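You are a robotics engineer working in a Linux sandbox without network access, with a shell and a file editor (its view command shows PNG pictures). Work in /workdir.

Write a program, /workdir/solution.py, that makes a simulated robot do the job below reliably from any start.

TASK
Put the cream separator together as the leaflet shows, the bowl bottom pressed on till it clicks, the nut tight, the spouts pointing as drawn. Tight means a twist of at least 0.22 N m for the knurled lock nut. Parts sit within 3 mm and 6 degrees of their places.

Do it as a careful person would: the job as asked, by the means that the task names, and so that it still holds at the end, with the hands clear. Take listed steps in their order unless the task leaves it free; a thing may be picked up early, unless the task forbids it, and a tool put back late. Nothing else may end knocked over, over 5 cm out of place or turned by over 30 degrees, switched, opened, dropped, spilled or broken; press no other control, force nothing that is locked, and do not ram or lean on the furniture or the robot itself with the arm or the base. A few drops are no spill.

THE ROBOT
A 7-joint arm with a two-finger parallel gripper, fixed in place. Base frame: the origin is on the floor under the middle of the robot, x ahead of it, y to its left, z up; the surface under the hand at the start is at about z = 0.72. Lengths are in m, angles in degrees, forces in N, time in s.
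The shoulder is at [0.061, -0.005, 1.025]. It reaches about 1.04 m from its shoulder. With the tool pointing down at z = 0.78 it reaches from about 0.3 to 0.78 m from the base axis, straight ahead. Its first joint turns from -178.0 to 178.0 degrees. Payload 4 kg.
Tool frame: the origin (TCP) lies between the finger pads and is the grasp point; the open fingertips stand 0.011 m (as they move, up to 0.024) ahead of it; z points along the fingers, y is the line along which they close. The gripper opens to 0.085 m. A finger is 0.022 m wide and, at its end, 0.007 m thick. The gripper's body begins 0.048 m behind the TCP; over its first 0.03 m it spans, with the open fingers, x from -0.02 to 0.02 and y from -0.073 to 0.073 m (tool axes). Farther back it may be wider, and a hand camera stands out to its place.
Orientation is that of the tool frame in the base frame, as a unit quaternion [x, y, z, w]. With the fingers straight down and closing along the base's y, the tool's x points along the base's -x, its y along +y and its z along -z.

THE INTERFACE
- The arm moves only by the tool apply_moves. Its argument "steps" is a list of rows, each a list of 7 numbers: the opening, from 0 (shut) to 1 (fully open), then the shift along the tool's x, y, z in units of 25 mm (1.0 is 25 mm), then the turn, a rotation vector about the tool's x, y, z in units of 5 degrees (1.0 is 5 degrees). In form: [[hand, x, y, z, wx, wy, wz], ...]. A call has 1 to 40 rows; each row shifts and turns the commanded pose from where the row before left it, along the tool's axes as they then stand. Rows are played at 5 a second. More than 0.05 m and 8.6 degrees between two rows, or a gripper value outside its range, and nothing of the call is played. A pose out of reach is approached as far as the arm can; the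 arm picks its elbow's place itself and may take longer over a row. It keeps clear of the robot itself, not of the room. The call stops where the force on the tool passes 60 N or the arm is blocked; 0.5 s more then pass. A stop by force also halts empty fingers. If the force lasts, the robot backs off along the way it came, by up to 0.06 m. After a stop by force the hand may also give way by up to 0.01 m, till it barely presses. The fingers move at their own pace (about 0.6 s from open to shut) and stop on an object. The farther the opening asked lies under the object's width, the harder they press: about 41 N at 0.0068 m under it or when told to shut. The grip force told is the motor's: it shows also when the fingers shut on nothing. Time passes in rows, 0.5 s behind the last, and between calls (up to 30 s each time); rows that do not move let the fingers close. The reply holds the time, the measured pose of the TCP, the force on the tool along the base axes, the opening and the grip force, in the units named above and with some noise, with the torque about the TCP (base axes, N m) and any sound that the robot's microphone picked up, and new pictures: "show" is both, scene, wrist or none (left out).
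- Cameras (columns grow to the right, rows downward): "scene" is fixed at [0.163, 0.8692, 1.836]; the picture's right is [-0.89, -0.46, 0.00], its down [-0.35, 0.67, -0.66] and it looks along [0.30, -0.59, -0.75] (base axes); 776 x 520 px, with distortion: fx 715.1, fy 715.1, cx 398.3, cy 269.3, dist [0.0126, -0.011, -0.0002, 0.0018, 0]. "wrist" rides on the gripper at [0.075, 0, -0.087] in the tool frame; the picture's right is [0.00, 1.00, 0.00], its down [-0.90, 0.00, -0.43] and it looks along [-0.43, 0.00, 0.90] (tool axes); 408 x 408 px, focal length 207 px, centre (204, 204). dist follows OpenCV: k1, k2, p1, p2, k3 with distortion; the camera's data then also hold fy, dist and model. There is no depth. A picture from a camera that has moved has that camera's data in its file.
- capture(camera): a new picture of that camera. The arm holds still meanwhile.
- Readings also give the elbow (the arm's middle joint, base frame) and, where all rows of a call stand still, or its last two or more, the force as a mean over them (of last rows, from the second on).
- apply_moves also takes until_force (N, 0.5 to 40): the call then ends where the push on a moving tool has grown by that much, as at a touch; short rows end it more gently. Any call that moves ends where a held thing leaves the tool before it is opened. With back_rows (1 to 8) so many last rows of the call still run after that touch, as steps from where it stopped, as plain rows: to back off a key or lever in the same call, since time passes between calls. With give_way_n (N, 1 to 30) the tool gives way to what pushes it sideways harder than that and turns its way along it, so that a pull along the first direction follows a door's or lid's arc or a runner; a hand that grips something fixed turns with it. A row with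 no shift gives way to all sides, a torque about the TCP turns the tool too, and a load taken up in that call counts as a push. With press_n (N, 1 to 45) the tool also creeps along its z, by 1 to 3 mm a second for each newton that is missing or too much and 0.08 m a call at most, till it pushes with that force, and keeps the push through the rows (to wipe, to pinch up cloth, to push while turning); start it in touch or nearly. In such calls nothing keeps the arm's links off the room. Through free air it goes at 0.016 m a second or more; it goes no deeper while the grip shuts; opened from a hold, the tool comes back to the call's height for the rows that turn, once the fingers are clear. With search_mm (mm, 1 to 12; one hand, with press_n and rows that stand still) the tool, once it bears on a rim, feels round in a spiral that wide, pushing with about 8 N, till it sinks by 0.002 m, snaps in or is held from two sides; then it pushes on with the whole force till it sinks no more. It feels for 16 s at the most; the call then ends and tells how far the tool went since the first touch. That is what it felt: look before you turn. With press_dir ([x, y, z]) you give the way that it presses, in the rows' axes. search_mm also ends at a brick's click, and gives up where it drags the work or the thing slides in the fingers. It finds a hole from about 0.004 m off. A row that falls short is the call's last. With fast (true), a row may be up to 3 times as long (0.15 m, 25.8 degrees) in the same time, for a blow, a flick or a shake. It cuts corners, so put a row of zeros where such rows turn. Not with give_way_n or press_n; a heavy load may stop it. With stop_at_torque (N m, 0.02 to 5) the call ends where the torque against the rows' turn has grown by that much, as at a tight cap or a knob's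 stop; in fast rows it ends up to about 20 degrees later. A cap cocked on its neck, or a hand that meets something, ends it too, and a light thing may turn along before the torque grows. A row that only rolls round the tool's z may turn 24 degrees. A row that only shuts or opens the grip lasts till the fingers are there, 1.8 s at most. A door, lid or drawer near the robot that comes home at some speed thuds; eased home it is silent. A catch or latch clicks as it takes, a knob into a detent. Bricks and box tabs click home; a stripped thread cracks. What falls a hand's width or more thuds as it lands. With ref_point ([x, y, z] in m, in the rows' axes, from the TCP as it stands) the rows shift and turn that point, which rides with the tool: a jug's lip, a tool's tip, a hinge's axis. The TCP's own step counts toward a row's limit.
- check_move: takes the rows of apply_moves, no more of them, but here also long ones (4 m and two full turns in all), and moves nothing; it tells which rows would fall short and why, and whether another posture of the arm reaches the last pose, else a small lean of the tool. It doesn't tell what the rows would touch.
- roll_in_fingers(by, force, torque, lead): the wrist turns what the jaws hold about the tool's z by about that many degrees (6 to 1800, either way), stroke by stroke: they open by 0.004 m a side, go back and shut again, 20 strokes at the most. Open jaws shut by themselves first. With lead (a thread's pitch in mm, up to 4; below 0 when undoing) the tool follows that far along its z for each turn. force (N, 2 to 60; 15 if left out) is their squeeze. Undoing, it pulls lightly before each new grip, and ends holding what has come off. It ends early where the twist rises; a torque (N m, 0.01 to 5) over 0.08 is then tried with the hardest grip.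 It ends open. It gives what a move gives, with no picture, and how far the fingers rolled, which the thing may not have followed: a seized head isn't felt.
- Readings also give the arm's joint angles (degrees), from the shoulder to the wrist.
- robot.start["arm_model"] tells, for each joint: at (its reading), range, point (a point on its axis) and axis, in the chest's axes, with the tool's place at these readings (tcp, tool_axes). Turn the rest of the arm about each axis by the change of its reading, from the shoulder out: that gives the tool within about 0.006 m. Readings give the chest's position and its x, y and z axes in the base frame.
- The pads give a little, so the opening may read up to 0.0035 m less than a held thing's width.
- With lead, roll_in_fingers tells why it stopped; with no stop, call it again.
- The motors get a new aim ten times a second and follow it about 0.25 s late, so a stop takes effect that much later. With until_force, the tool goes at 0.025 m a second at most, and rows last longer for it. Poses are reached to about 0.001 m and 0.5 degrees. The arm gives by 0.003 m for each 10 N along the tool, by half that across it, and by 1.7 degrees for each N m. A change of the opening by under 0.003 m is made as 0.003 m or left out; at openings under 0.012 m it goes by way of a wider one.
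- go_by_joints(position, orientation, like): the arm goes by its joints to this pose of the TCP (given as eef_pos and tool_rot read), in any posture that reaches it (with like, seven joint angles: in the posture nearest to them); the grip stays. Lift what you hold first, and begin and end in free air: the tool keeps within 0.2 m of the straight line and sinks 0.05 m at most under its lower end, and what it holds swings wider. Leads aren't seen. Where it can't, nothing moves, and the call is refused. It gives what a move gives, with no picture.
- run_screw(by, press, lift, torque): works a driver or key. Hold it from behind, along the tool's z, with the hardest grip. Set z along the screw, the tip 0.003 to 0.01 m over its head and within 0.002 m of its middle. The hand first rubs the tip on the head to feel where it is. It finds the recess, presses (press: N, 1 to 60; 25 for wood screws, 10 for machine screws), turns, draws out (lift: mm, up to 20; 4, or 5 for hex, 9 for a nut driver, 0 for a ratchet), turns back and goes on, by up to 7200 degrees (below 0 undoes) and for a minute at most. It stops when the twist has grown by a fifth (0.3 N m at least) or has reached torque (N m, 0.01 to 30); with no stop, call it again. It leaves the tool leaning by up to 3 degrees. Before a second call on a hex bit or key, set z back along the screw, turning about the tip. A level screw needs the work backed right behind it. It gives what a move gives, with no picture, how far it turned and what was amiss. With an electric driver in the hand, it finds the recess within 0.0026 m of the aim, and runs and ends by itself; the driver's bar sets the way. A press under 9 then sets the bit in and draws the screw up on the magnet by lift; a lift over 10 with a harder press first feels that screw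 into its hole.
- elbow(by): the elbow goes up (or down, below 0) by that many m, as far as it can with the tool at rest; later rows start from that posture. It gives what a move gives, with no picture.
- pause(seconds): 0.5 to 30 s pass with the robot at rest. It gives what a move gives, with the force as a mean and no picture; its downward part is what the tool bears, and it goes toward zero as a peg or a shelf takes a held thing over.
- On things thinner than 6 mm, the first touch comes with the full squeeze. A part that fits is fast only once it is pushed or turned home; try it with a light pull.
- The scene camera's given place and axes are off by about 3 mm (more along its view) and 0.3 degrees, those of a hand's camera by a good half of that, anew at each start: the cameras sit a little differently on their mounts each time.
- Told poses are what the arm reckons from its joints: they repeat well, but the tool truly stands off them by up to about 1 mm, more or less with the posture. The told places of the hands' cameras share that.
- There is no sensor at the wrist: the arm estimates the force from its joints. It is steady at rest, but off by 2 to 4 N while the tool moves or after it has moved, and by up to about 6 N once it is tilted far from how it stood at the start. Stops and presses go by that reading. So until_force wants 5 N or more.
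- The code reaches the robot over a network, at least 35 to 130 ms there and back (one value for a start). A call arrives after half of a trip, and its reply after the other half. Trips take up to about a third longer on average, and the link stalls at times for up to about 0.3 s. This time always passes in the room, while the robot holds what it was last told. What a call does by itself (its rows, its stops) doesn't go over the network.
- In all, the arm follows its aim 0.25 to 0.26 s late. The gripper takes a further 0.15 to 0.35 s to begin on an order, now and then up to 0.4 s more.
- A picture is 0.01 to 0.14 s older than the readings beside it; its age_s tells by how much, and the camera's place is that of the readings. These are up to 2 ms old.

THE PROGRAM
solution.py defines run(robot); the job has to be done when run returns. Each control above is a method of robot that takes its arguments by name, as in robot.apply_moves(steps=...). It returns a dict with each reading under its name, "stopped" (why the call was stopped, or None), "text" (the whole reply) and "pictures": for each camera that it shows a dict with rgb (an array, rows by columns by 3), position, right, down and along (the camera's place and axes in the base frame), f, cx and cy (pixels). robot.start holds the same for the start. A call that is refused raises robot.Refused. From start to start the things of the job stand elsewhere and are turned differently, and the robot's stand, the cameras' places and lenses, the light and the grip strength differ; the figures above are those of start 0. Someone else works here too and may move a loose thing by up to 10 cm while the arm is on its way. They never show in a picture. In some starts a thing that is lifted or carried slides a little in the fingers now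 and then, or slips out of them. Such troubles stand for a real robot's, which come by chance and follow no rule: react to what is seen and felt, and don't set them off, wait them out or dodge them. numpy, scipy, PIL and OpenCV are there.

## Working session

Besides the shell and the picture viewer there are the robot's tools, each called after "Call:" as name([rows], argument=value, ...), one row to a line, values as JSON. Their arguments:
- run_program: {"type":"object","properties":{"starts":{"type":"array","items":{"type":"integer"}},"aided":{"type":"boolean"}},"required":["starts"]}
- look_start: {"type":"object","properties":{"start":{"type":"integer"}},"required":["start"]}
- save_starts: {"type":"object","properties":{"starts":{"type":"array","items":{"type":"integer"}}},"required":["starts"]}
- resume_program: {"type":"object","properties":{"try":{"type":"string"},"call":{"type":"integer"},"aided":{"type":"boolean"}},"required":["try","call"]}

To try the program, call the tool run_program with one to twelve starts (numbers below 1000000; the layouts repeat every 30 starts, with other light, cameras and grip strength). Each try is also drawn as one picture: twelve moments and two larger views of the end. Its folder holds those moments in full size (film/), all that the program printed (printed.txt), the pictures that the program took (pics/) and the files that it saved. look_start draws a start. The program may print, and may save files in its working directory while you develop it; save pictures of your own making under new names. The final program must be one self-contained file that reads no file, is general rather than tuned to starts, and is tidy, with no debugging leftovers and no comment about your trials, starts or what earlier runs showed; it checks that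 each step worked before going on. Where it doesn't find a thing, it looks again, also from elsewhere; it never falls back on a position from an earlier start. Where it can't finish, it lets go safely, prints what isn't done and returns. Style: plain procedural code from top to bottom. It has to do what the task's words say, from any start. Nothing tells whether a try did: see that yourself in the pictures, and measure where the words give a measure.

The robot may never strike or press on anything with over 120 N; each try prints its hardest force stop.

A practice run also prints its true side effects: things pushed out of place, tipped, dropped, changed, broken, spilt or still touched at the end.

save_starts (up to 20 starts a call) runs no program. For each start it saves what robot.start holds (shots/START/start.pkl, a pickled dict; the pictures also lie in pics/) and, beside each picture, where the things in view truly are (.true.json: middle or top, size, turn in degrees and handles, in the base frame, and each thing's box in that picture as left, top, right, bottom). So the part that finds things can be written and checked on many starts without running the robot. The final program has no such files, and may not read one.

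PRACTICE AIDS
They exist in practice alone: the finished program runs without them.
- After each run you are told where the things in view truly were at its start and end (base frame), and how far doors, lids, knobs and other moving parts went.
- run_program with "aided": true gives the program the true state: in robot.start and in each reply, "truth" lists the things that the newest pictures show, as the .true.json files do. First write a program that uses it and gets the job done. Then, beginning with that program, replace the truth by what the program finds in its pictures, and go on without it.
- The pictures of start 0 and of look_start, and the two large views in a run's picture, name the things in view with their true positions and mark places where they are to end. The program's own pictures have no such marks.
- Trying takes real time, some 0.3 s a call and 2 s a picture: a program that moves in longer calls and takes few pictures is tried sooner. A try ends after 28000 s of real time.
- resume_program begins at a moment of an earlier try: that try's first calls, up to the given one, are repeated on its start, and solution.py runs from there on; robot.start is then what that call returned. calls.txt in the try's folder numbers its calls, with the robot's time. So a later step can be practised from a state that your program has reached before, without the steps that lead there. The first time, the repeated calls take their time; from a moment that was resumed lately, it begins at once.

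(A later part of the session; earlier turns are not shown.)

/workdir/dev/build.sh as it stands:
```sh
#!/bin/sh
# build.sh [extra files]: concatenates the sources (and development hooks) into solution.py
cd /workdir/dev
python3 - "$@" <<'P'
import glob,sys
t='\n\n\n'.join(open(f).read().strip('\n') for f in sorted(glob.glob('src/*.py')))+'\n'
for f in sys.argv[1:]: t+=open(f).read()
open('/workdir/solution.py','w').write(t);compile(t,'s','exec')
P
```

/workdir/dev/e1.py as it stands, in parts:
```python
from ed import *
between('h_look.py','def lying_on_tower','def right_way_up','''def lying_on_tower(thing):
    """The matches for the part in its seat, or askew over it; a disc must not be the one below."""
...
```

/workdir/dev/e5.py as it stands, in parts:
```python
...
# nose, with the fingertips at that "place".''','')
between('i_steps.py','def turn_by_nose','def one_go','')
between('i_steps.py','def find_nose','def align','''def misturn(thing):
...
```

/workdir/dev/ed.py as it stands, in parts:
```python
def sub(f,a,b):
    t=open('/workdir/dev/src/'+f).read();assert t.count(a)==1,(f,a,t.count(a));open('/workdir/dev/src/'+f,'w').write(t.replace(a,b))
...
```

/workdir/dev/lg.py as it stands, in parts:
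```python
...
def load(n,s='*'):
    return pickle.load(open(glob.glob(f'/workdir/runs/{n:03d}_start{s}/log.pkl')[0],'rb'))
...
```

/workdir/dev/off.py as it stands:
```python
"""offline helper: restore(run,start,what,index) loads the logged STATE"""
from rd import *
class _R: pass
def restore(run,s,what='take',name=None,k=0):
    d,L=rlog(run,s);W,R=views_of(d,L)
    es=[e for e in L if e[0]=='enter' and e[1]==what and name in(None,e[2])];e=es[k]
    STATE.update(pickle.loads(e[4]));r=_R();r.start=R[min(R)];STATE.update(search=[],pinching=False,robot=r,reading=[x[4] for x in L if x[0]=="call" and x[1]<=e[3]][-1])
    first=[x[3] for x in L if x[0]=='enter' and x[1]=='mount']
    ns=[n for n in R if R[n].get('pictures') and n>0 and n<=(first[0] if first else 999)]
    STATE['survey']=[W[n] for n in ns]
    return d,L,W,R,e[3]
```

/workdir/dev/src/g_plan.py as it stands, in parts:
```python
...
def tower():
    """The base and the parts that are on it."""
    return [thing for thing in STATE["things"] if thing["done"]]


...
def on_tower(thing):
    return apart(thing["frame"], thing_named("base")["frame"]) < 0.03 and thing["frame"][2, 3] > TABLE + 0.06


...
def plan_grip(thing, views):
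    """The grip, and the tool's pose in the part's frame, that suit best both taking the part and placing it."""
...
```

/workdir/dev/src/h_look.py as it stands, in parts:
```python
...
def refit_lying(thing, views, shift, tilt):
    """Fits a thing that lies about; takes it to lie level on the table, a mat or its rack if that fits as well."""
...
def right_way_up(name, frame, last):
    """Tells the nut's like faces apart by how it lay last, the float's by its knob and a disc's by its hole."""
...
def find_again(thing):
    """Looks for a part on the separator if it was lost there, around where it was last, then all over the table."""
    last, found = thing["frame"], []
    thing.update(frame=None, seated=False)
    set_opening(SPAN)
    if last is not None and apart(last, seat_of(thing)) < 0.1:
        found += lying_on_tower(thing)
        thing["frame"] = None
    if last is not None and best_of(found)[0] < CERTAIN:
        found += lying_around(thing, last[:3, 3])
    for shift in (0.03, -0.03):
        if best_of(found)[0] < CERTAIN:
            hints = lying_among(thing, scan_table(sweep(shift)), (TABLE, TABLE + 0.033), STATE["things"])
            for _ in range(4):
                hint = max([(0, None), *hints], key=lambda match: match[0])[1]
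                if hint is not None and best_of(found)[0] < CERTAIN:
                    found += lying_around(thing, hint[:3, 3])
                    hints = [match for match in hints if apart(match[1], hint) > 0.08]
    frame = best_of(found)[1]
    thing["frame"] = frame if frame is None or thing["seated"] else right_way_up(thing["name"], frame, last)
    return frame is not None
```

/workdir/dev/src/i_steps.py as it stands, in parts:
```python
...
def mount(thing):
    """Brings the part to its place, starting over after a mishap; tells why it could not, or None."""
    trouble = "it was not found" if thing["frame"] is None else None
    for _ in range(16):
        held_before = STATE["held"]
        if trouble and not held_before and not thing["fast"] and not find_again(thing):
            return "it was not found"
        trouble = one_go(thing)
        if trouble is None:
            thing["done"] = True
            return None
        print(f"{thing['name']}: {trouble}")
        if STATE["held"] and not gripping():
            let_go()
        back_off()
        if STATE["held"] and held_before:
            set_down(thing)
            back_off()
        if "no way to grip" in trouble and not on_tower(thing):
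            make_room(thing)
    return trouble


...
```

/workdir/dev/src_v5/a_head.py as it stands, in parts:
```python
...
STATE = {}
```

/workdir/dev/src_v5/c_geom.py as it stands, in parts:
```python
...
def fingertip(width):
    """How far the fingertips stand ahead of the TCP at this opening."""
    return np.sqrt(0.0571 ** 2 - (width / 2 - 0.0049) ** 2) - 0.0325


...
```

View /workdir/dev/m1.png

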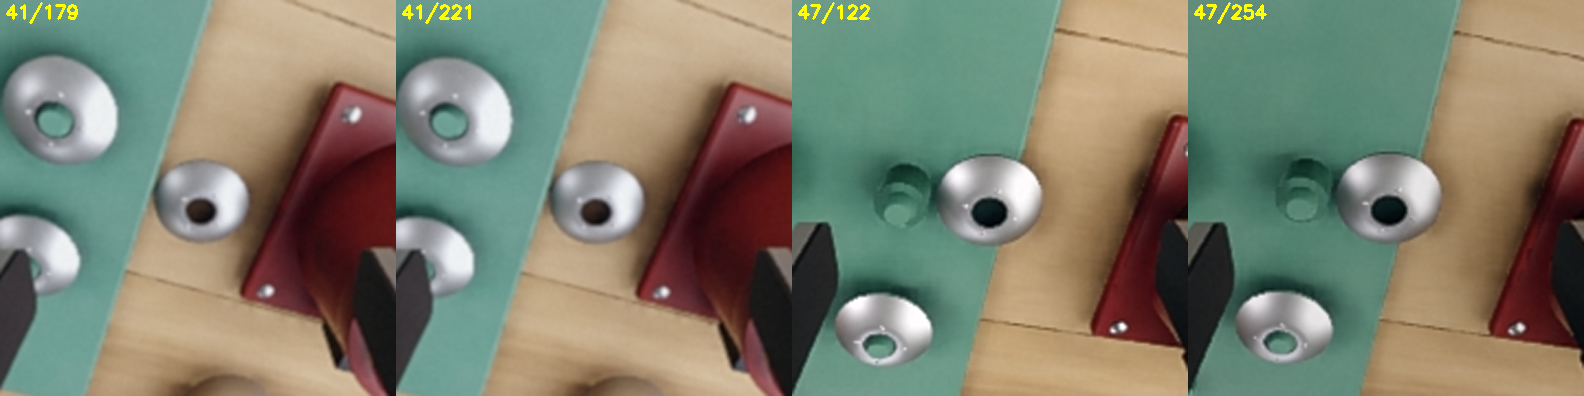

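```bash
cd /workdir/dev; cat > t45.py <<'E'
from rd import *
import collections
res=collections.defaultdict(list)
for run in sys.argv[1:]:
  for d in sorted(glob.glob(f'/workdir/runs/{int(run):03d}_start*')):
    L=pickle.load(open(d+'/log.pkl','rb'));g='';out=[]
    for i,e in enumerate(L):
        if e[0]=='say' and e[1].startswith('plan_grip'): g=e[1]
        if e[0]=='say' and e[1].startswith('grasp cone disc -> None') and ' d1.5' in g:
            cs=[x for x in L[:i] if x[0]=='call'][-2:];c=cs[-1];r=c[4];o=[x[1] for x in L[i:] if x[0]=='say' and x[1].startswith('put')][0]
            o='ok' if 'None' in o else 'pop' if 'come' in o else 'no' if 'not in' in o else o[17:35]
            t=r['eef_pos'][2]-fingertip(r['width'])
            out.append(f"{c[3]['steps'][0][0]*85:.1f}>{r['width']*1000:.1f} g{r['gripper_force']:.0f} f{r['ft_force'][2]:.0f} z{t*1000:.1f} {o}")
            res[round(r['width']*1000,1)].append(o);res[('a',round(c[3]['steps'][0][0]*85,1))].append(o)
    if out: print(d[-11:],' | '.join(out))
for k in sorted(res,key=str): print(k,dict(collections.Counter(res[k])))
E
python3 t45.py 35 36 37 | cut -c1-330
```

```text
/035_start1 49.2>50.0 g2 f3 z720.3 ok | 41.0>49.2 g59 f-4 z729.0 it was set down to | 48.8>49.6 g1 f2 z720.3 no | 49.2>50.0 g2 f4 z720.5 ok | 49.2>49.6 g0 f2 z720.3 no | 48.4>50.0 g13 f9 z720.4 no | 48.8>49.2 g0 f2 z720.1 no | 49.2>49.6 g1 f2 z720.3 ok | 41.0>48.8 g59 f-4 z729.3 it was set down to | 48.4>49.6 g1 f3 z720.2 pop | 
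/035_start2 49.2>49.0 g0 f3 z720.2 no | 48.4>49.0 g3 f4 z720.3 no | 48.8>50.2 g2 f4 z720.2 ok | 41.0>49.8 g34 f2 z729.0 it was set down to | 49.2>50.2 g2 f3 z720.0 ok | 49.2>49.8 g0 f4 z720.3 no | 48.4>49.8 g2 f3 z720.0 no | 48.8>50.2 g12 f4 z720.5 no | 49.2>49.8 g2 f3 z720.0 ok
/035_start3 49.2>49.2 g1 f4 z720.1 ok | 41.0>48.4 g42 f-3 z728.9 it was set down to
/035_start4 49.2>49.1 g10 f8 z720.0 no | 48.4>48.7 g2 f9 z720.0 ok | 41.0>49.6 g50 f-0 z729.0 it was set down to | 48.4>50.0 g6 f6 z724.1 ok | 49.2>49.1 g0 f4 z719.8 no | 48.4>50.0 g13 f3 z720.3 ok | 41.0>49.1 g50 f2 z728.5 it was set down to
/035_start5 49.2>50.0 g1 f2 z720.3 ok | 41.0>49.0 g34 f-1 z729.5 it was set down to
/036_start1 48.4>48.1 g1 f1 z721.5 no | 48.8>49.2 g1 f1 z720.0 ok | 41.0>48.8 g59 f-1 z729.3 it was set down to | 48.8>49.2 g0 f3 z720.1 no | 49.2>49.6 g14 f9 z720.3 no | 48.4>49.6 g5 f2 z720.2 ok | 41.0>49.2 g58 f-2 z729.2 it was set down to | 48.8>49.2 g1 f2 z720.1 ok
036_start10 49.2>49.5 g2 f6 z727.0 ok | 41.0>49.2 g55 f1 z729.0 ok
036_start12 49.2>50.4 g2 f8 z724.4 no | 48.4>49.3 g2 f6 z724.4 no | 48.8>49.3 g3 f6 z723.6 no
/036_start7 48.8>50.0 g2 f-1 z727.2 ok | 41.0>49.6 g32 f-1 z729.3 it was set down to | 49.2>49.6 g0 f6 z727.2 no | 48.4>49.6 g3 f7 z727.2 ok
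/036_start8 48.4>49.1 g2 f4 z720.2 ok | 41.0>49.6 g41 f1 z728.7 it was set down to | 48.8>49.6 g0 f6 z720.2 no | 49.2>49.6 g0 f3 z720.3 no | 48.4>49.1 g3 f6 z720.3 no | 48.8>50.0 g2 f4 z720.2 ok | 41.0>49.6 g41 f-0 z729.2 it was set down to | 48.8>50.0 g1 f4 z720.2 ok
/036_start9 49.2>50.0 g12 f3 z720.9 ok | 41.0>48.8 g40 f0 z729.0 it was set down to | 48.8>49.7 g0 f3 z720.8 ok | 41.0>49.7 g40 f1 z729.3 it was set down to | 48.4>48.4 g1 f3 z720.7 no | 48.8>49.7 g1 f2 z720.9 ok
037_start41 48.4>58.4 g1 f5 z720.1 pop
037_start44 48.4>49.7 g4 f7 z726.6 ok
037_start46 49.2>49.3 g9 f9 z720.2 pop | 48.4>48.8 g11 f8 z720.0 pop | 48.8>49.5 g1 f9 z719.7 no | 49.2>49.9 g11 f9 z720.1 ok
037_start47 49.2>50.0 g1 f7 z727.2 no | 48.4>48.4 g0 f1 z732.6 no | 48.8>49.2 g3 f6 z727.3 no | 49.2>48.8 g1 f9 z727.0 no | 48.4>49.6 g12 f8 z727.5 no | 48.8>49.6 g1 f9 z727.0 no
037_start48 49.2>49.2 g1 f4 z727.8 no | 48.4>49.2 g2 f4 z728.4 no | 48.8>49.6 g0 f2 z727.9 no | 49.2>49.9 g2 f3 z727.7 ok
('a', 41.0) {'it was set down to': 14, 'ok': 1}
('a', 48.4) {'no': 10, 'pop': 4, 'ok': 7}
('a', 48.8) {'no': 11, 'ok': 9}
('a', 49.2) {'ok': 11, 'no': 12, 'pop': 2}
48.1 {'no': 1}
48.4 {'it was set down to': 1, 'no': 2}
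48.7 {'ok': 1}
48.8 {'it was set down to': 3, 'pop': 1, 'no': 1}
49.0 {'no': 2, 'it was set down to': 1}
49.1 {'no': 3, 'it was set down to': 1, 'ok': 1}
49.2 {'it was set down to': 2, 'no': 6, 'ok': 4}
49.3 {'no': 2, 'pop': 1}
49.5 {'ok': 1, 'no': 1}
49.6 {'no': 9, 'ok': 4, 'pop': 2, 'it was set down to': 4}
49.7 {'ok': 3, 'it was set down to': 1}
49.8 {'it was set down to': 1, 'no': 2, 'ok': 1}
49.9 {'ok': 2}
50.0 {'ok': 9, 'no': 2, 'pop': 1}
50.2 {'ok': 2, 'no': 1}
50.4 {'no': 1}
58.4 {'pop': 1}
```

```bash
cd /workdir/dev; python3 - <<'P'
from ed import *
sub('h_look.py','''else right_way_up(thing["name"], frame, last)
''','''else right_way_up(thing["name"], frame, last)
    if frame is not None and not on_tower(thing):
        refit_lying(thing, STATE["search"], 2, 3)
''')
sub('i_steps.py','for _ in range(16):','for _ in range(20):')
P
./build.sh; cat > t43.py <<'E'
from off import *
for s,ks in ((41,(2,3,5,7,9)),(47,(1,3,5,6,7))):
  for k in ks:
    d,L,W,R,n=restore(37,s,'grasp','cone disc',k);th=STATE['things'][len(tower())];a=fmt(th['frame'])
    ns=[m for m in R if m<=n][-8:-4];STATE['search']=[W[m] for m in ns];vs=STATE['survey']+3*STATE['search']
    refit_lying(th,STATE['search'],2,3);g,h=plan_grip(th,vs)
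    print(s,n,a,'->',fmt(th['frame']),g and g['depth'])
E
python3 t43.py
```

```text
41 158 (613.0,177.2,718.9) l5.3 h-0.0 -> (613.0,176.8,720.0) l0.0 h-0.0 1.5
41 179 (613.2,177.2,719.3) l7.2 h-0.0 -> (613.1,176.9,720.0) l0.1 h-0.0 1.5
41 221 (613.2,177.1,718.8) l6.3 h0.0 -> (613.2,176.6,720.0) l0.0 h-0.0 1.5
41 263 (613.1,177.2,718.8) l5.8 h0.0 -> (613.1,176.8,720.0) l0.0 h0.0 1.5
41 305 (613.1,177.1,718.9) l6.9 h-0.1 -> (613.1,176.6,720.0) l0.0 h-0.1 1.5
47 122 (637.6,106.8,726.4) l11.4 h-0.1 -> (637.1,108.4,727.0) l0.0 h-0.1 1.5
47 174 (636.7,109.4,726.3) l6.2 h-0.2 -> (636.5,108.8,727.0) l0.0 h-0.3 1.5
47 231 (639.3,109.8,727.3) l5.9 h-0.2 -> (639.2,109.3,727.0) l0.0 h-0.4 1.5
47 254 (638.9,109.3,727.1) l3.7 h-0.1 -> (639.1,109.0,727.0) l0.0 h-0.1 1.5
47 277 (639.1,109.7,727.0) l5.3 h-0.1 -> (639.0,109.2,727.0) l0.0 h-0.2 1.5
```

```bash
cd /workdir/dev; ./build.sh hook.py; free -g | head -2; nproc
```

```text
               total        used        free      shared  buff/cache   available
Mem:               3           0           3           0           0           3
2
```

Call:
run_program(starts=[33,34,36,37,50,51,52,53,54,55], aided=true)

```text
start 33: the program ran to its end; ended at 968 s after 477 calls; force stops 0; side effects: none; picture: runs/038_start33/film.png
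truly, at the start (base frame, m): separator base middle [0.53, 0.065, 0.77], turned -90.0 degrees; rubber ring middle [0.362, 0.322, 0.737], turned -87.0 degrees; cone disc middle [0.358, 0.403, 0.743], turned -87.0 degrees; cone disc middle [0.447, 0.245, 0.743], turned -87.0 degrees; cone disc middle [0.443, 0.326, 0.743], turned -87.0 degrees; cone disc middle [0.439, 0.407, 0.743], turned -87.0 degrees; cone disc middle [0.529, 0.249, 0.743], turned -87.0 degrees; cone disc middle [0.525, 0.33, 0.743], turned -87.0 degrees; top disc middle [0.596, 0.505, 0.738], turned 149.0 degrees; bowl hood middle [0.61, 0.253, 0.75], turned -87.0 degrees; skim milk spout middle [0.449, -0.152, 0.765], turned -92.0 degrees; cream spout middle [0.389, -0.411, 0.74], turned -67.0 degrees; float chamber middle [0.76, -0.033, 0.737], turned -60.0 degrees; float middle [0.636, 0.365, 0.735], turned -51.0 degrees; milk tank middle [0.619, -0.335, 0.768], turned 165.0 degrees; tap pin middle [0.395, 0.476, 0.776], turned -87.0 degrees
truly, at the end (base frame, m): separator base middle [0.531, 0.065, 0.77], turned -90.0 degrees; skim milk spout middle [0.53, 0.098, 0.836], turned -180.0 degrees; cream spout middle [0.497, 0.065, 0.882], turned -90.0 degrees; float chamber middle [0.531, 0.065, 0.907], turned -52.0 degrees; milk tank middle [0.531, 0.064, 0.959], turned -156.0 degrees; tap pin middle [0.53, 0.065, 0.974], turned -139.0 degrees
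The separator is put together.

start 34: the program ran to its end; ended at 946 s after 494 calls; force stops 0; side effects: none; picture: runs/038_start34/film.png
truly, at the start (base frame, m): separator base middle [0.63, 0.115, 0.77], turned -90.0 degrees; rubber ring middle [0.478, 0.378, 0.737], turned -90.0 degrees; cone disc middle [0.478, 0.459, 0.743], turned -90.0 degrees; cone disc middle [0.559, 0.297, 0.743], turned -90.0 degrees; cone disc middle [0.559, 0.378, 0.743], turned -90.0 degrees; cone disc middle [0.559, 0.459, 0.743], turned -90.0 degrees; cone disc middle [0.641, 0.297, 0.743], turned -90.0 degrees; cone disc middle [0.641, 0.378, 0.743], turned -90.0 degrees; top disc middle [0.455, 0.598, 0.731], turned -162.0 degrees; bowl hood middle [0.722, 0.297, 0.75], turned -90.0 degrees; skim milk spout middle [0.535, -0.065, 0.765], turned -88.0 degrees; cream spout middle [0.513, -0.271, 0.741], turned 176.0 degrees; float chamber middle [0.708, -0.059, 0.744], turned -88.0 degrees; float middle [0.72, 0.412, 0.735], turned -49.0 degrees; milk tank middle [0.723, -0.318, 0.767], turned 79.0 degrees; tap pin middle [0.518, 0.53, 0.776], turned -90.0 degrees
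truly, at the end (base frame, m): separator base middle [0.63, 0.114, 0.77], turned -90.0 degrees; skim milk spout middle [0.629, 0.148, 0.836], turned -178.0 degrees; cream spout middle [0.597, 0.115, 0.882], turned -90.0 degrees; float chamber middle [0.63, 0.115, 0.907], turned -76.0 degrees; milk tank middle [0.631, 0.115, 0.959], turned 79.0 degrees; tap pin middle [0.63, 0.115, 0.974], turned -123.0 degrees
The separator is put together.

start 36: the program ran to its end; ended at 1136 s after 550 calls; force stops 0; side effects: none; picture: runs/038_start36/film.png
truly, at the start (base frame, m): separator base middle [0.53, 0.015, 0.77], turned -90.0 degrees; rubber ring middle [0.394, 0.283, 0.737], turned -89.0 degrees; cone disc middle [0.392, 0.364, 0.743], turned -89.0 degrees; cone disc middle [0.477, 0.204, 0.743], turned -89.0 degrees; cone disc middle [0.475, 0.285, 0.743], turned -89.0 degrees; cone disc middle [0.472, 0.366, 0.743], turned -89.0 degrees; cone disc middle [0.559, 0.206, 0.743], turned -89.0 degrees; cone disc middle [0.557, 0.287, 0.743], turned -89.0 degrees; top disc middle [0.369, 0.503, 0.731], turned 67.0 degrees; bowl hood middle [0.64, 0.208, 0.75], turned -89.0 degrees; skim milk spout middle [0.44, -0.208, 0.765], turned -86.0 degrees; cream spout middle [0.449, -0.451, 0.741], turned -9.0 degrees; float chamber middle [0.613, -0.195, 0.744], turned -86.0 degrees; float middle [0.557, 0.485, 0.733], turned 171.0 degrees; milk tank middle [0.693, -0.407, 0.766], turned -76.0 degrees; tap pin middle [0.43, 0.436, 0.776], turned -89.0 degrees
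truly, at the end (base frame, m): separator base middle [0.53, 0.015, 0.77], turned -90.0 degrees; skim milk spout middle [0.531, 0.048, 0.836], turned -180.0 degrees; cream spout middle [0.497, 0.014, 0.882], turned -89.0 degrees; float chamber middle [0.531, 0.015, 0.907], turned -68.0 degrees; milk tank middle [0.531, 0.015, 0.959], turned -60.0 degrees; tap pin middle [0.531, 0.015, 0.974], turned -129.0 degrees
cream spout: it is not where it was
float: the held thing left the tool; the commanded pose is now the measured one
The separator is put together.

start 37: the program ran to its end; ended at 1069 s after 525 calls; force stops 0; side effects: none; picture: runs/038_start37/film.png
truly, at the start (base frame, m): separator base middle [0.58, 0.115, 0.77], turned -90.0 degrees; rubber ring middle [0.428, 0.378, 0.737], turned -90.0 degrees; cone disc middle [0.428, 0.459, 0.743], turned -90.0 degrees; cone disc middle [0.509, 0.297, 0.743], turned -90.0 degrees; cone disc middle [0.509, 0.378, 0.743], turned -90.0 degrees; cone disc middle [0.509, 0.459, 0.743], turned -90.0 degrees; cone disc middle [0.591, 0.297, 0.743], turned -90.0 degrees; cone disc middle [0.591, 0.378, 0.743], turned -90.0 degrees; top disc middle [0.451, 0.608, 0.731], turned 40.0 degrees; bowl hood middle [0.654, 0.544, 0.75], turned -88.0 degrees; skim milk spout middle [0.465, -0.107, 0.765], turned -85.0 degrees; cream spout middle [0.422, -0.29, 0.741], turned -8.0 degrees; float chamber middle [0.764, 0.084, 0.737], turned 96.0 degrees; float middle [0.709, 0.419, 0.735], turned 0.0 degrees; milk tank middle [0.673, -0.313, 0.768], turned -165.0 degrees; tap pin middle [0.468, 0.53, 0.776], turned -90.0 degrees
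truly, at the end (base frame, m): separator base middle [0.58, 0.115, 0.77], turned -90.0 degrees; skim milk spout middle [0.58, 0.15, 0.836], turned -179.0 degrees; cream spout middle [0.547, 0.115, 0.882], turned -90.0 degrees; float chamber middle [0.58, 0.116, 0.907], turned 109.0 degrees; milk tank middle [0.58, 0.116, 0.959], turned -123.0 degrees; tap pin middle [0.58, 0.115, 0.974], turned -122.0 degrees
skim milk spout: it is not where it was
The separator is put together.

start 50: the program ran to its end; ended at 988 s after 518 calls; force stops 0; side effects: none; picture: runs/038_start50/film.png
truly, at the start (base frame, m): separator base middle [0.63, -0.035, 0.77], turned -90.0 degrees; rubber ring middle [0.461, 0.227, 0.737], turned -92.0 degrees; cone disc middle [0.464, 0.308, 0.743], turned -92.0 degrees; cone disc middle [0.539, 0.143, 0.743], turned -92.0 degrees; cone disc middle [0.542, 0.224, 0.743], turned -92.0 degrees; cone disc middle [0.545, 0.305, 0.743], turned -92.0 degrees; cone disc middle [0.621, 0.14, 0.743], turned -92.0 degrees; cone disc middle [0.624, 0.221, 0.743], turned -92.0 degrees; top disc middle [0.609, 0.444, 0.731], turned 132.0 degrees; bowl hood middle [0.836, -0.106, 0.743], turned 61.0 degrees; skim milk spout middle [0.536, -0.238, 0.765], turned -96.0 degrees; cream spout middle [0.466, -0.442, 0.741], turned -101.0 degrees; float chamber middle [0.709, -0.255, 0.744], turned -96.0 degrees; float middle [0.666, 0.292, 0.735], turned 86.0 degrees; milk tank middle [0.696, -0.47, 0.768], turned 85.0 degrees; tap pin middle [0.506, 0.377, 0.776], turned -92.0 degrees
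truly, at the end (base frame, m): separator base middle [0.63, -0.035, 0.77], turned -90.0 degrees; skim milk spout middle [0.629, -0.001, 0.836], turned -179.0 degrees; cream spout middle [0.598, -0.036, 0.882], turned -90.0 degrees; float chamber middle [0.632, -0.035, 0.907], turned -68.0 degrees; milk tank middle [0.631, -0.034, 0.959], turned 136.0 degrees; tap pin middle [0.63, -0.035, 0.974], turned -142.0 degrees
bowl bottom: stopped in row 3: the held thing left the tool; the commanded pose is now the measured one
The separator is put together.

start 51: the program ran to its end; ended at 1093 s after 555 calls; force stops 0; side effects: none; picture: runs/038_start51/film.png
truly, at the start (base frame, m): separator base middle [0.58, -0.035, 0.77], turned -90.0 degrees; rubber ring middle [0.428, 0.228, 0.737], turned -90.0 degrees; cone disc middle [0.428, 0.309, 0.743], turned -90.0 degrees; cone disc middle [0.509, 0.147, 0.743], turned -90.0 degrees; cone disc middle [0.509, 0.228, 0.743], turned -90.0 degrees; cone disc middle [0.509, 0.309, 0.743], turned -90.0 degrees; cone disc middle [0.591, 0.147, 0.743], turned -90.0 degrees; cone disc middle [0.591, 0.228, 0.743], turned -90.0 degrees; top disc middle [0.449, 0.464, 0.731], turned -119.0 degrees; bowl hood middle [0.76, -0.106, 0.743], turned 106.0 degrees; skim milk spout middle [0.4, -0.175, 0.761], turned -166.0 degrees; cream spout middle [0.421, -0.449, 0.741], turned -3.0 degrees; float chamber middle [0.665, -0.257, 0.744], turned -92.0 degrees; float middle [0.616, 0.504, 0.728], turned 64.0 degrees; milk tank middle [0.668, -0.472, 0.768], turned 16.0 degrees; tap pin middle [0.468, 0.38, 0.776], turned -90.0 degrees
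truly, at the end (base frame, m): separator base middle [0.58, -0.035, 0.77], turned -90.0 degrees; skim milk spout middle [0.58, -0.003, 0.836], turned 180.0 degrees; cream spout middle [0.548, -0.034, 0.882], turned -92.0 degrees; float chamber middle [0.581, -0.036, 0.907], turned -66.0 degrees; milk tank middle [0.581, -0.035, 0.959], turned -5.0 degrees; tap pin middle [0.581, -0.036, 0.974], turned -139.0 degrees
bowl hood: stopped in row 1: the held thing left the tool; the commanded pose is now the measured one
bowl hood: the held thing left the tool; the commanded pose is now the measured one
The separator is put together.

start 52: the program ran to its end; ended at 988 s after 493 calls; force stops 0; side effects: none; picture: runs/038_start52/film.png
truly, at the start (base frame, m): separator base middle [0.58, 0.015, 0.77], turned -90.0 degrees; rubber ring middle [0.414, 0.281, 0.737], turned -86.0 degrees; cone disc middle [0.409, 0.362, 0.743], turned -86.0 degrees; cone disc middle [0.5, 0.206, 0.743], turned -86.0 degrees; cone disc middle [0.495, 0.286, 0.743], turned -86.0 degrees; cone disc middle [0.49, 0.367, 0.743], turned -86.0 degrees; cone disc middle [0.582, 0.211, 0.743], turned -86.0 degrees; cone disc middle [0.577, 0.292, 0.743], turned -86.0 degrees; top disc middle [0.572, 0.372, 0.748], turned -86.0 degrees; bowl hood middle [0.674, 0.393, 0.75], turned 15.0 degrees; skim milk spout middle [0.484, -0.18, 0.765], turned -91.0 degrees; cream spout middle [0.437, -0.354, 0.741], turned -99.0 degrees; float chamber middle [0.657, -0.184, 0.744], turned -91.0 degrees; float middle [0.573, 0.5, 0.732], turned -17.0 degrees; milk tank middle [0.663, -0.421, 0.768], turned -45.0 degrees; tap pin middle [0.445, 0.435, 0.776], turned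 -86.0 degrees
truly, at the end (base frame, m): separator base middle [0.58, 0.015, 0.77], turned -90.0 degrees; skim milk spout middle [0.579, 0.048, 0.836], turned -179.0 degrees; cream spout middle [0.547, 0.015, 0.882], turned -90.0 degrees; float chamber middle [0.581, 0.015, 0.907], turned -74.0 degrees; milk tank middle [0.581, 0.015, 0.959], turned -1.0 degrees; tap pin middle [0.581, 0.015, 0.974], turned -129.0 degrees
skim milk spout: it is not where it was
The separator is put together.

start 53: the program ran to its end; ended at 961 s after 502 calls; force stops 0; side effects: none; picture: runs/038_start53/film.png
truly, at the start (base frame, m): separator base middle [0.58, 0.115, 0.77], turned -90.0 degrees; rubber ring middle [0.419, 0.37, 0.737], turned -85.0 degrees; cone disc middle [0.412, 0.451, 0.743], turned -85.0 degrees; cone disc middle [0.507, 0.297, 0.743], turned -85.0 degrees; cone disc middle [0.5, 0.377, 0.743], turned -85.0 degrees; cone disc middle [0.492, 0.458, 0.743], turned -85.0 degrees; cone disc middle [0.589, 0.304, 0.743], turned -85.0 degrees; cone disc middle [0.581, 0.385, 0.743], turned -85.0 degrees; top disc middle [0.454, 0.207, 0.731], turned 51.0 degrees; bowl hood middle [0.567, 0.581, 0.748], turned 54.0 degrees; skim milk spout middle [0.465, -0.093, 0.765], turned -86.0 degrees; cream spout middle [0.434, -0.34, 0.741], turned -76.0 degrees; float chamber middle [0.639, -0.081, 0.744], turned -86.0 degrees; float middle [0.686, 0.476, 0.735], turned -160.0 degrees; milk tank middle [0.657, -0.259, 0.768], turned 70.0 degrees; tap pin middle [0.445, 0.525, 0.776], turned -85.0 degrees
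truly, at the end (base frame, m): separator base middle [0.58, 0.115, 0.77], turned -90.0 degrees; skim milk spout middle [0.579, 0.148, 0.836], turned -180.0 degrees; cream spout middle [0.547, 0.115, 0.882], turned -89.0 degrees; float chamber middle [0.579, 0.116, 0.907], turned -73.0 degrees; milk tank middle [0.58, 0.115, 0.959], turned 108.0 degrees; tap pin middle [0.58, 0.115, 0.974], turned -117.0 degrees
milk tank: the separator was not found
The separator is put together.

start 54: the program ran to its end; ended at 1090 s after 558 calls; force stops 0; side effects: none; picture: runs/038_start54/film.png
truly, at the start (base frame, m): separator base middle [0.63, 0.115, 0.77], turned -90.0 degrees; rubber ring middle [0.479, 0.385, 0.737], turned -93.0 degrees; cone disc middle [0.483, 0.466, 0.743], turned -93.0 degrees; cone disc middle [0.556, 0.301, 0.743], turned -93.0 degrees; cone disc middle [0.56, 0.381, 0.743], turned -93.0 degrees; cone disc middle [0.564, 0.462, 0.743], turned -93.0 degrees; cone disc middle [0.638, 0.297, 0.743], turned -93.0 degrees; cone disc middle [0.642, 0.378, 0.743], turned -93.0 degrees; top disc middle [0.427, 0.309, 0.736], turned -176.0 degrees; bowl hood middle [0.799, 0.115, 0.743], turned -89.0 degrees; skim milk spout middle [0.534, -0.07, 0.765], turned -87.0 degrees; cream spout middle [0.458, -0.257, 0.741], turned -7.0 degrees; float chamber middle [0.707, -0.062, 0.744], turned -87.0 degrees; float middle [0.744, 0.553, 0.735], turned 42.0 degrees; milk tank middle [0.664, -0.309, 0.768], turned -77.0 degrees; tap pin middle [0.526, 0.535, 0.776], turned -93.0 degrees
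truly, at the end (base frame, m): separator base middle [0.63, 0.115, 0.77], turned -90.0 degrees; skim milk spout middle [0.629, 0.147, 0.836], turned -179.0 degrees; cream spout middle [0.597, 0.115, 0.882], turned -89.0 degrees; float chamber middle [0.63, 0.115, 0.907], turned -75.0 degrees; milk tank middle [0.63, 0.116, 0.959], turned -34.0 degrees; tap pin middle [0.63, 0.116, 0.974], turned -125.0 degrees
bowl hood: it is not where it was
float: the held thing left the tool; the commanded pose is now the measured one
The separator is put together.

start 55: the program ran to its end; ended at 1114 s after 583 calls; force stops 0; side effects: none; picture: runs/038_start55/film.png
truly, at the start (base frame, m): separator base middle [0.58, 0.015, 0.77], turned -90.0 degrees; rubber ring middle [0.418, 0.275, 0.737], turned -93.0 degrees; cone disc middle [0.422, 0.356, 0.743], turned -93.0 degrees; cone disc middle [0.494, 0.189, 0.743], turned -93.0 degrees; cone disc middle [0.498, 0.27, 0.743], turned -93.0 degrees; cone disc middle [0.503, 0.351, 0.743], turned -93.0 degrees; cone disc middle [0.575, 0.185, 0.743], turned -93.0 degrees; cone disc middle [0.58, 0.265, 0.743], turned -93.0 degrees; top disc middle [0.621, 0.416, 0.744], turned -167.0 degrees; bowl hood middle [0.656, 0.18, 0.75], turned -93.0 degrees; skim milk spout middle [0.488, -0.192, 0.765], turned -90.0 degrees; cream spout middle [0.435, -0.422, 0.741], turned -73.0 degrees; float chamber middle [0.662, -0.192, 0.744], turned -90.0 degrees; float middle [0.714, 0.397, 0.735], turned -75.0 degrees; milk tank middle [0.642, -0.425, 0.768], turned 98.0 degrees; tap pin middle [0.467, 0.424, 0.776], turned -93.0 degrees
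truly, at the end (base frame, m): separator base middle [0.58, 0.015, 0.77], turned -90.0 degrees; skim milk spout middle [0.58, 0.049, 0.836], turned -179.0 degrees; cream spout middle [0.547, 0.016, 0.882], turned -88.0 degrees; float chamber middle [0.58, 0.017, 0.907], turned -70.0 degrees; milk tank middle [0.579, 0.016, 0.959], turned 136.0 degrees; tap pin middle [0.579, 0.015, 0.974], turned -136.0 degrees
lock nut: the held thing left the tool; the commanded pose is now the measured one
float: the fingers missed it
The separator is put together.
```

```bash
cd /workdir/dev; cat build.sh; wc -l src/*.py; ls /workdir
```

```text
#!/bin/sh
# build.sh [extra files]: concatenates the sources (and development hooks) into solution.py
cd /workdir/dev
python3 - "$@" <<'P'
import glob,sys
t='\n\n\n'.join(open(f).read().strip('\n') for f in sorted(glob.glob('src/*.py')))+'\n'
for f in sys.argv[1:]: t+=open(f).read()
open('/workdir/solution.py','w').write(t);compile(t,'s','exec')
P
   28 src/a_head.py
  149 src/b_shapes.py
   93 src/c_geom.py
  221 src/d_vision.py
  227 src/e_find.py
  249 src/f_arm.py
  173 src/g_plan.py
  245 src/h_look.py
  339 src/i_steps.py
 1724 total
dev
pics
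runs
shots
solution.py
start0
```

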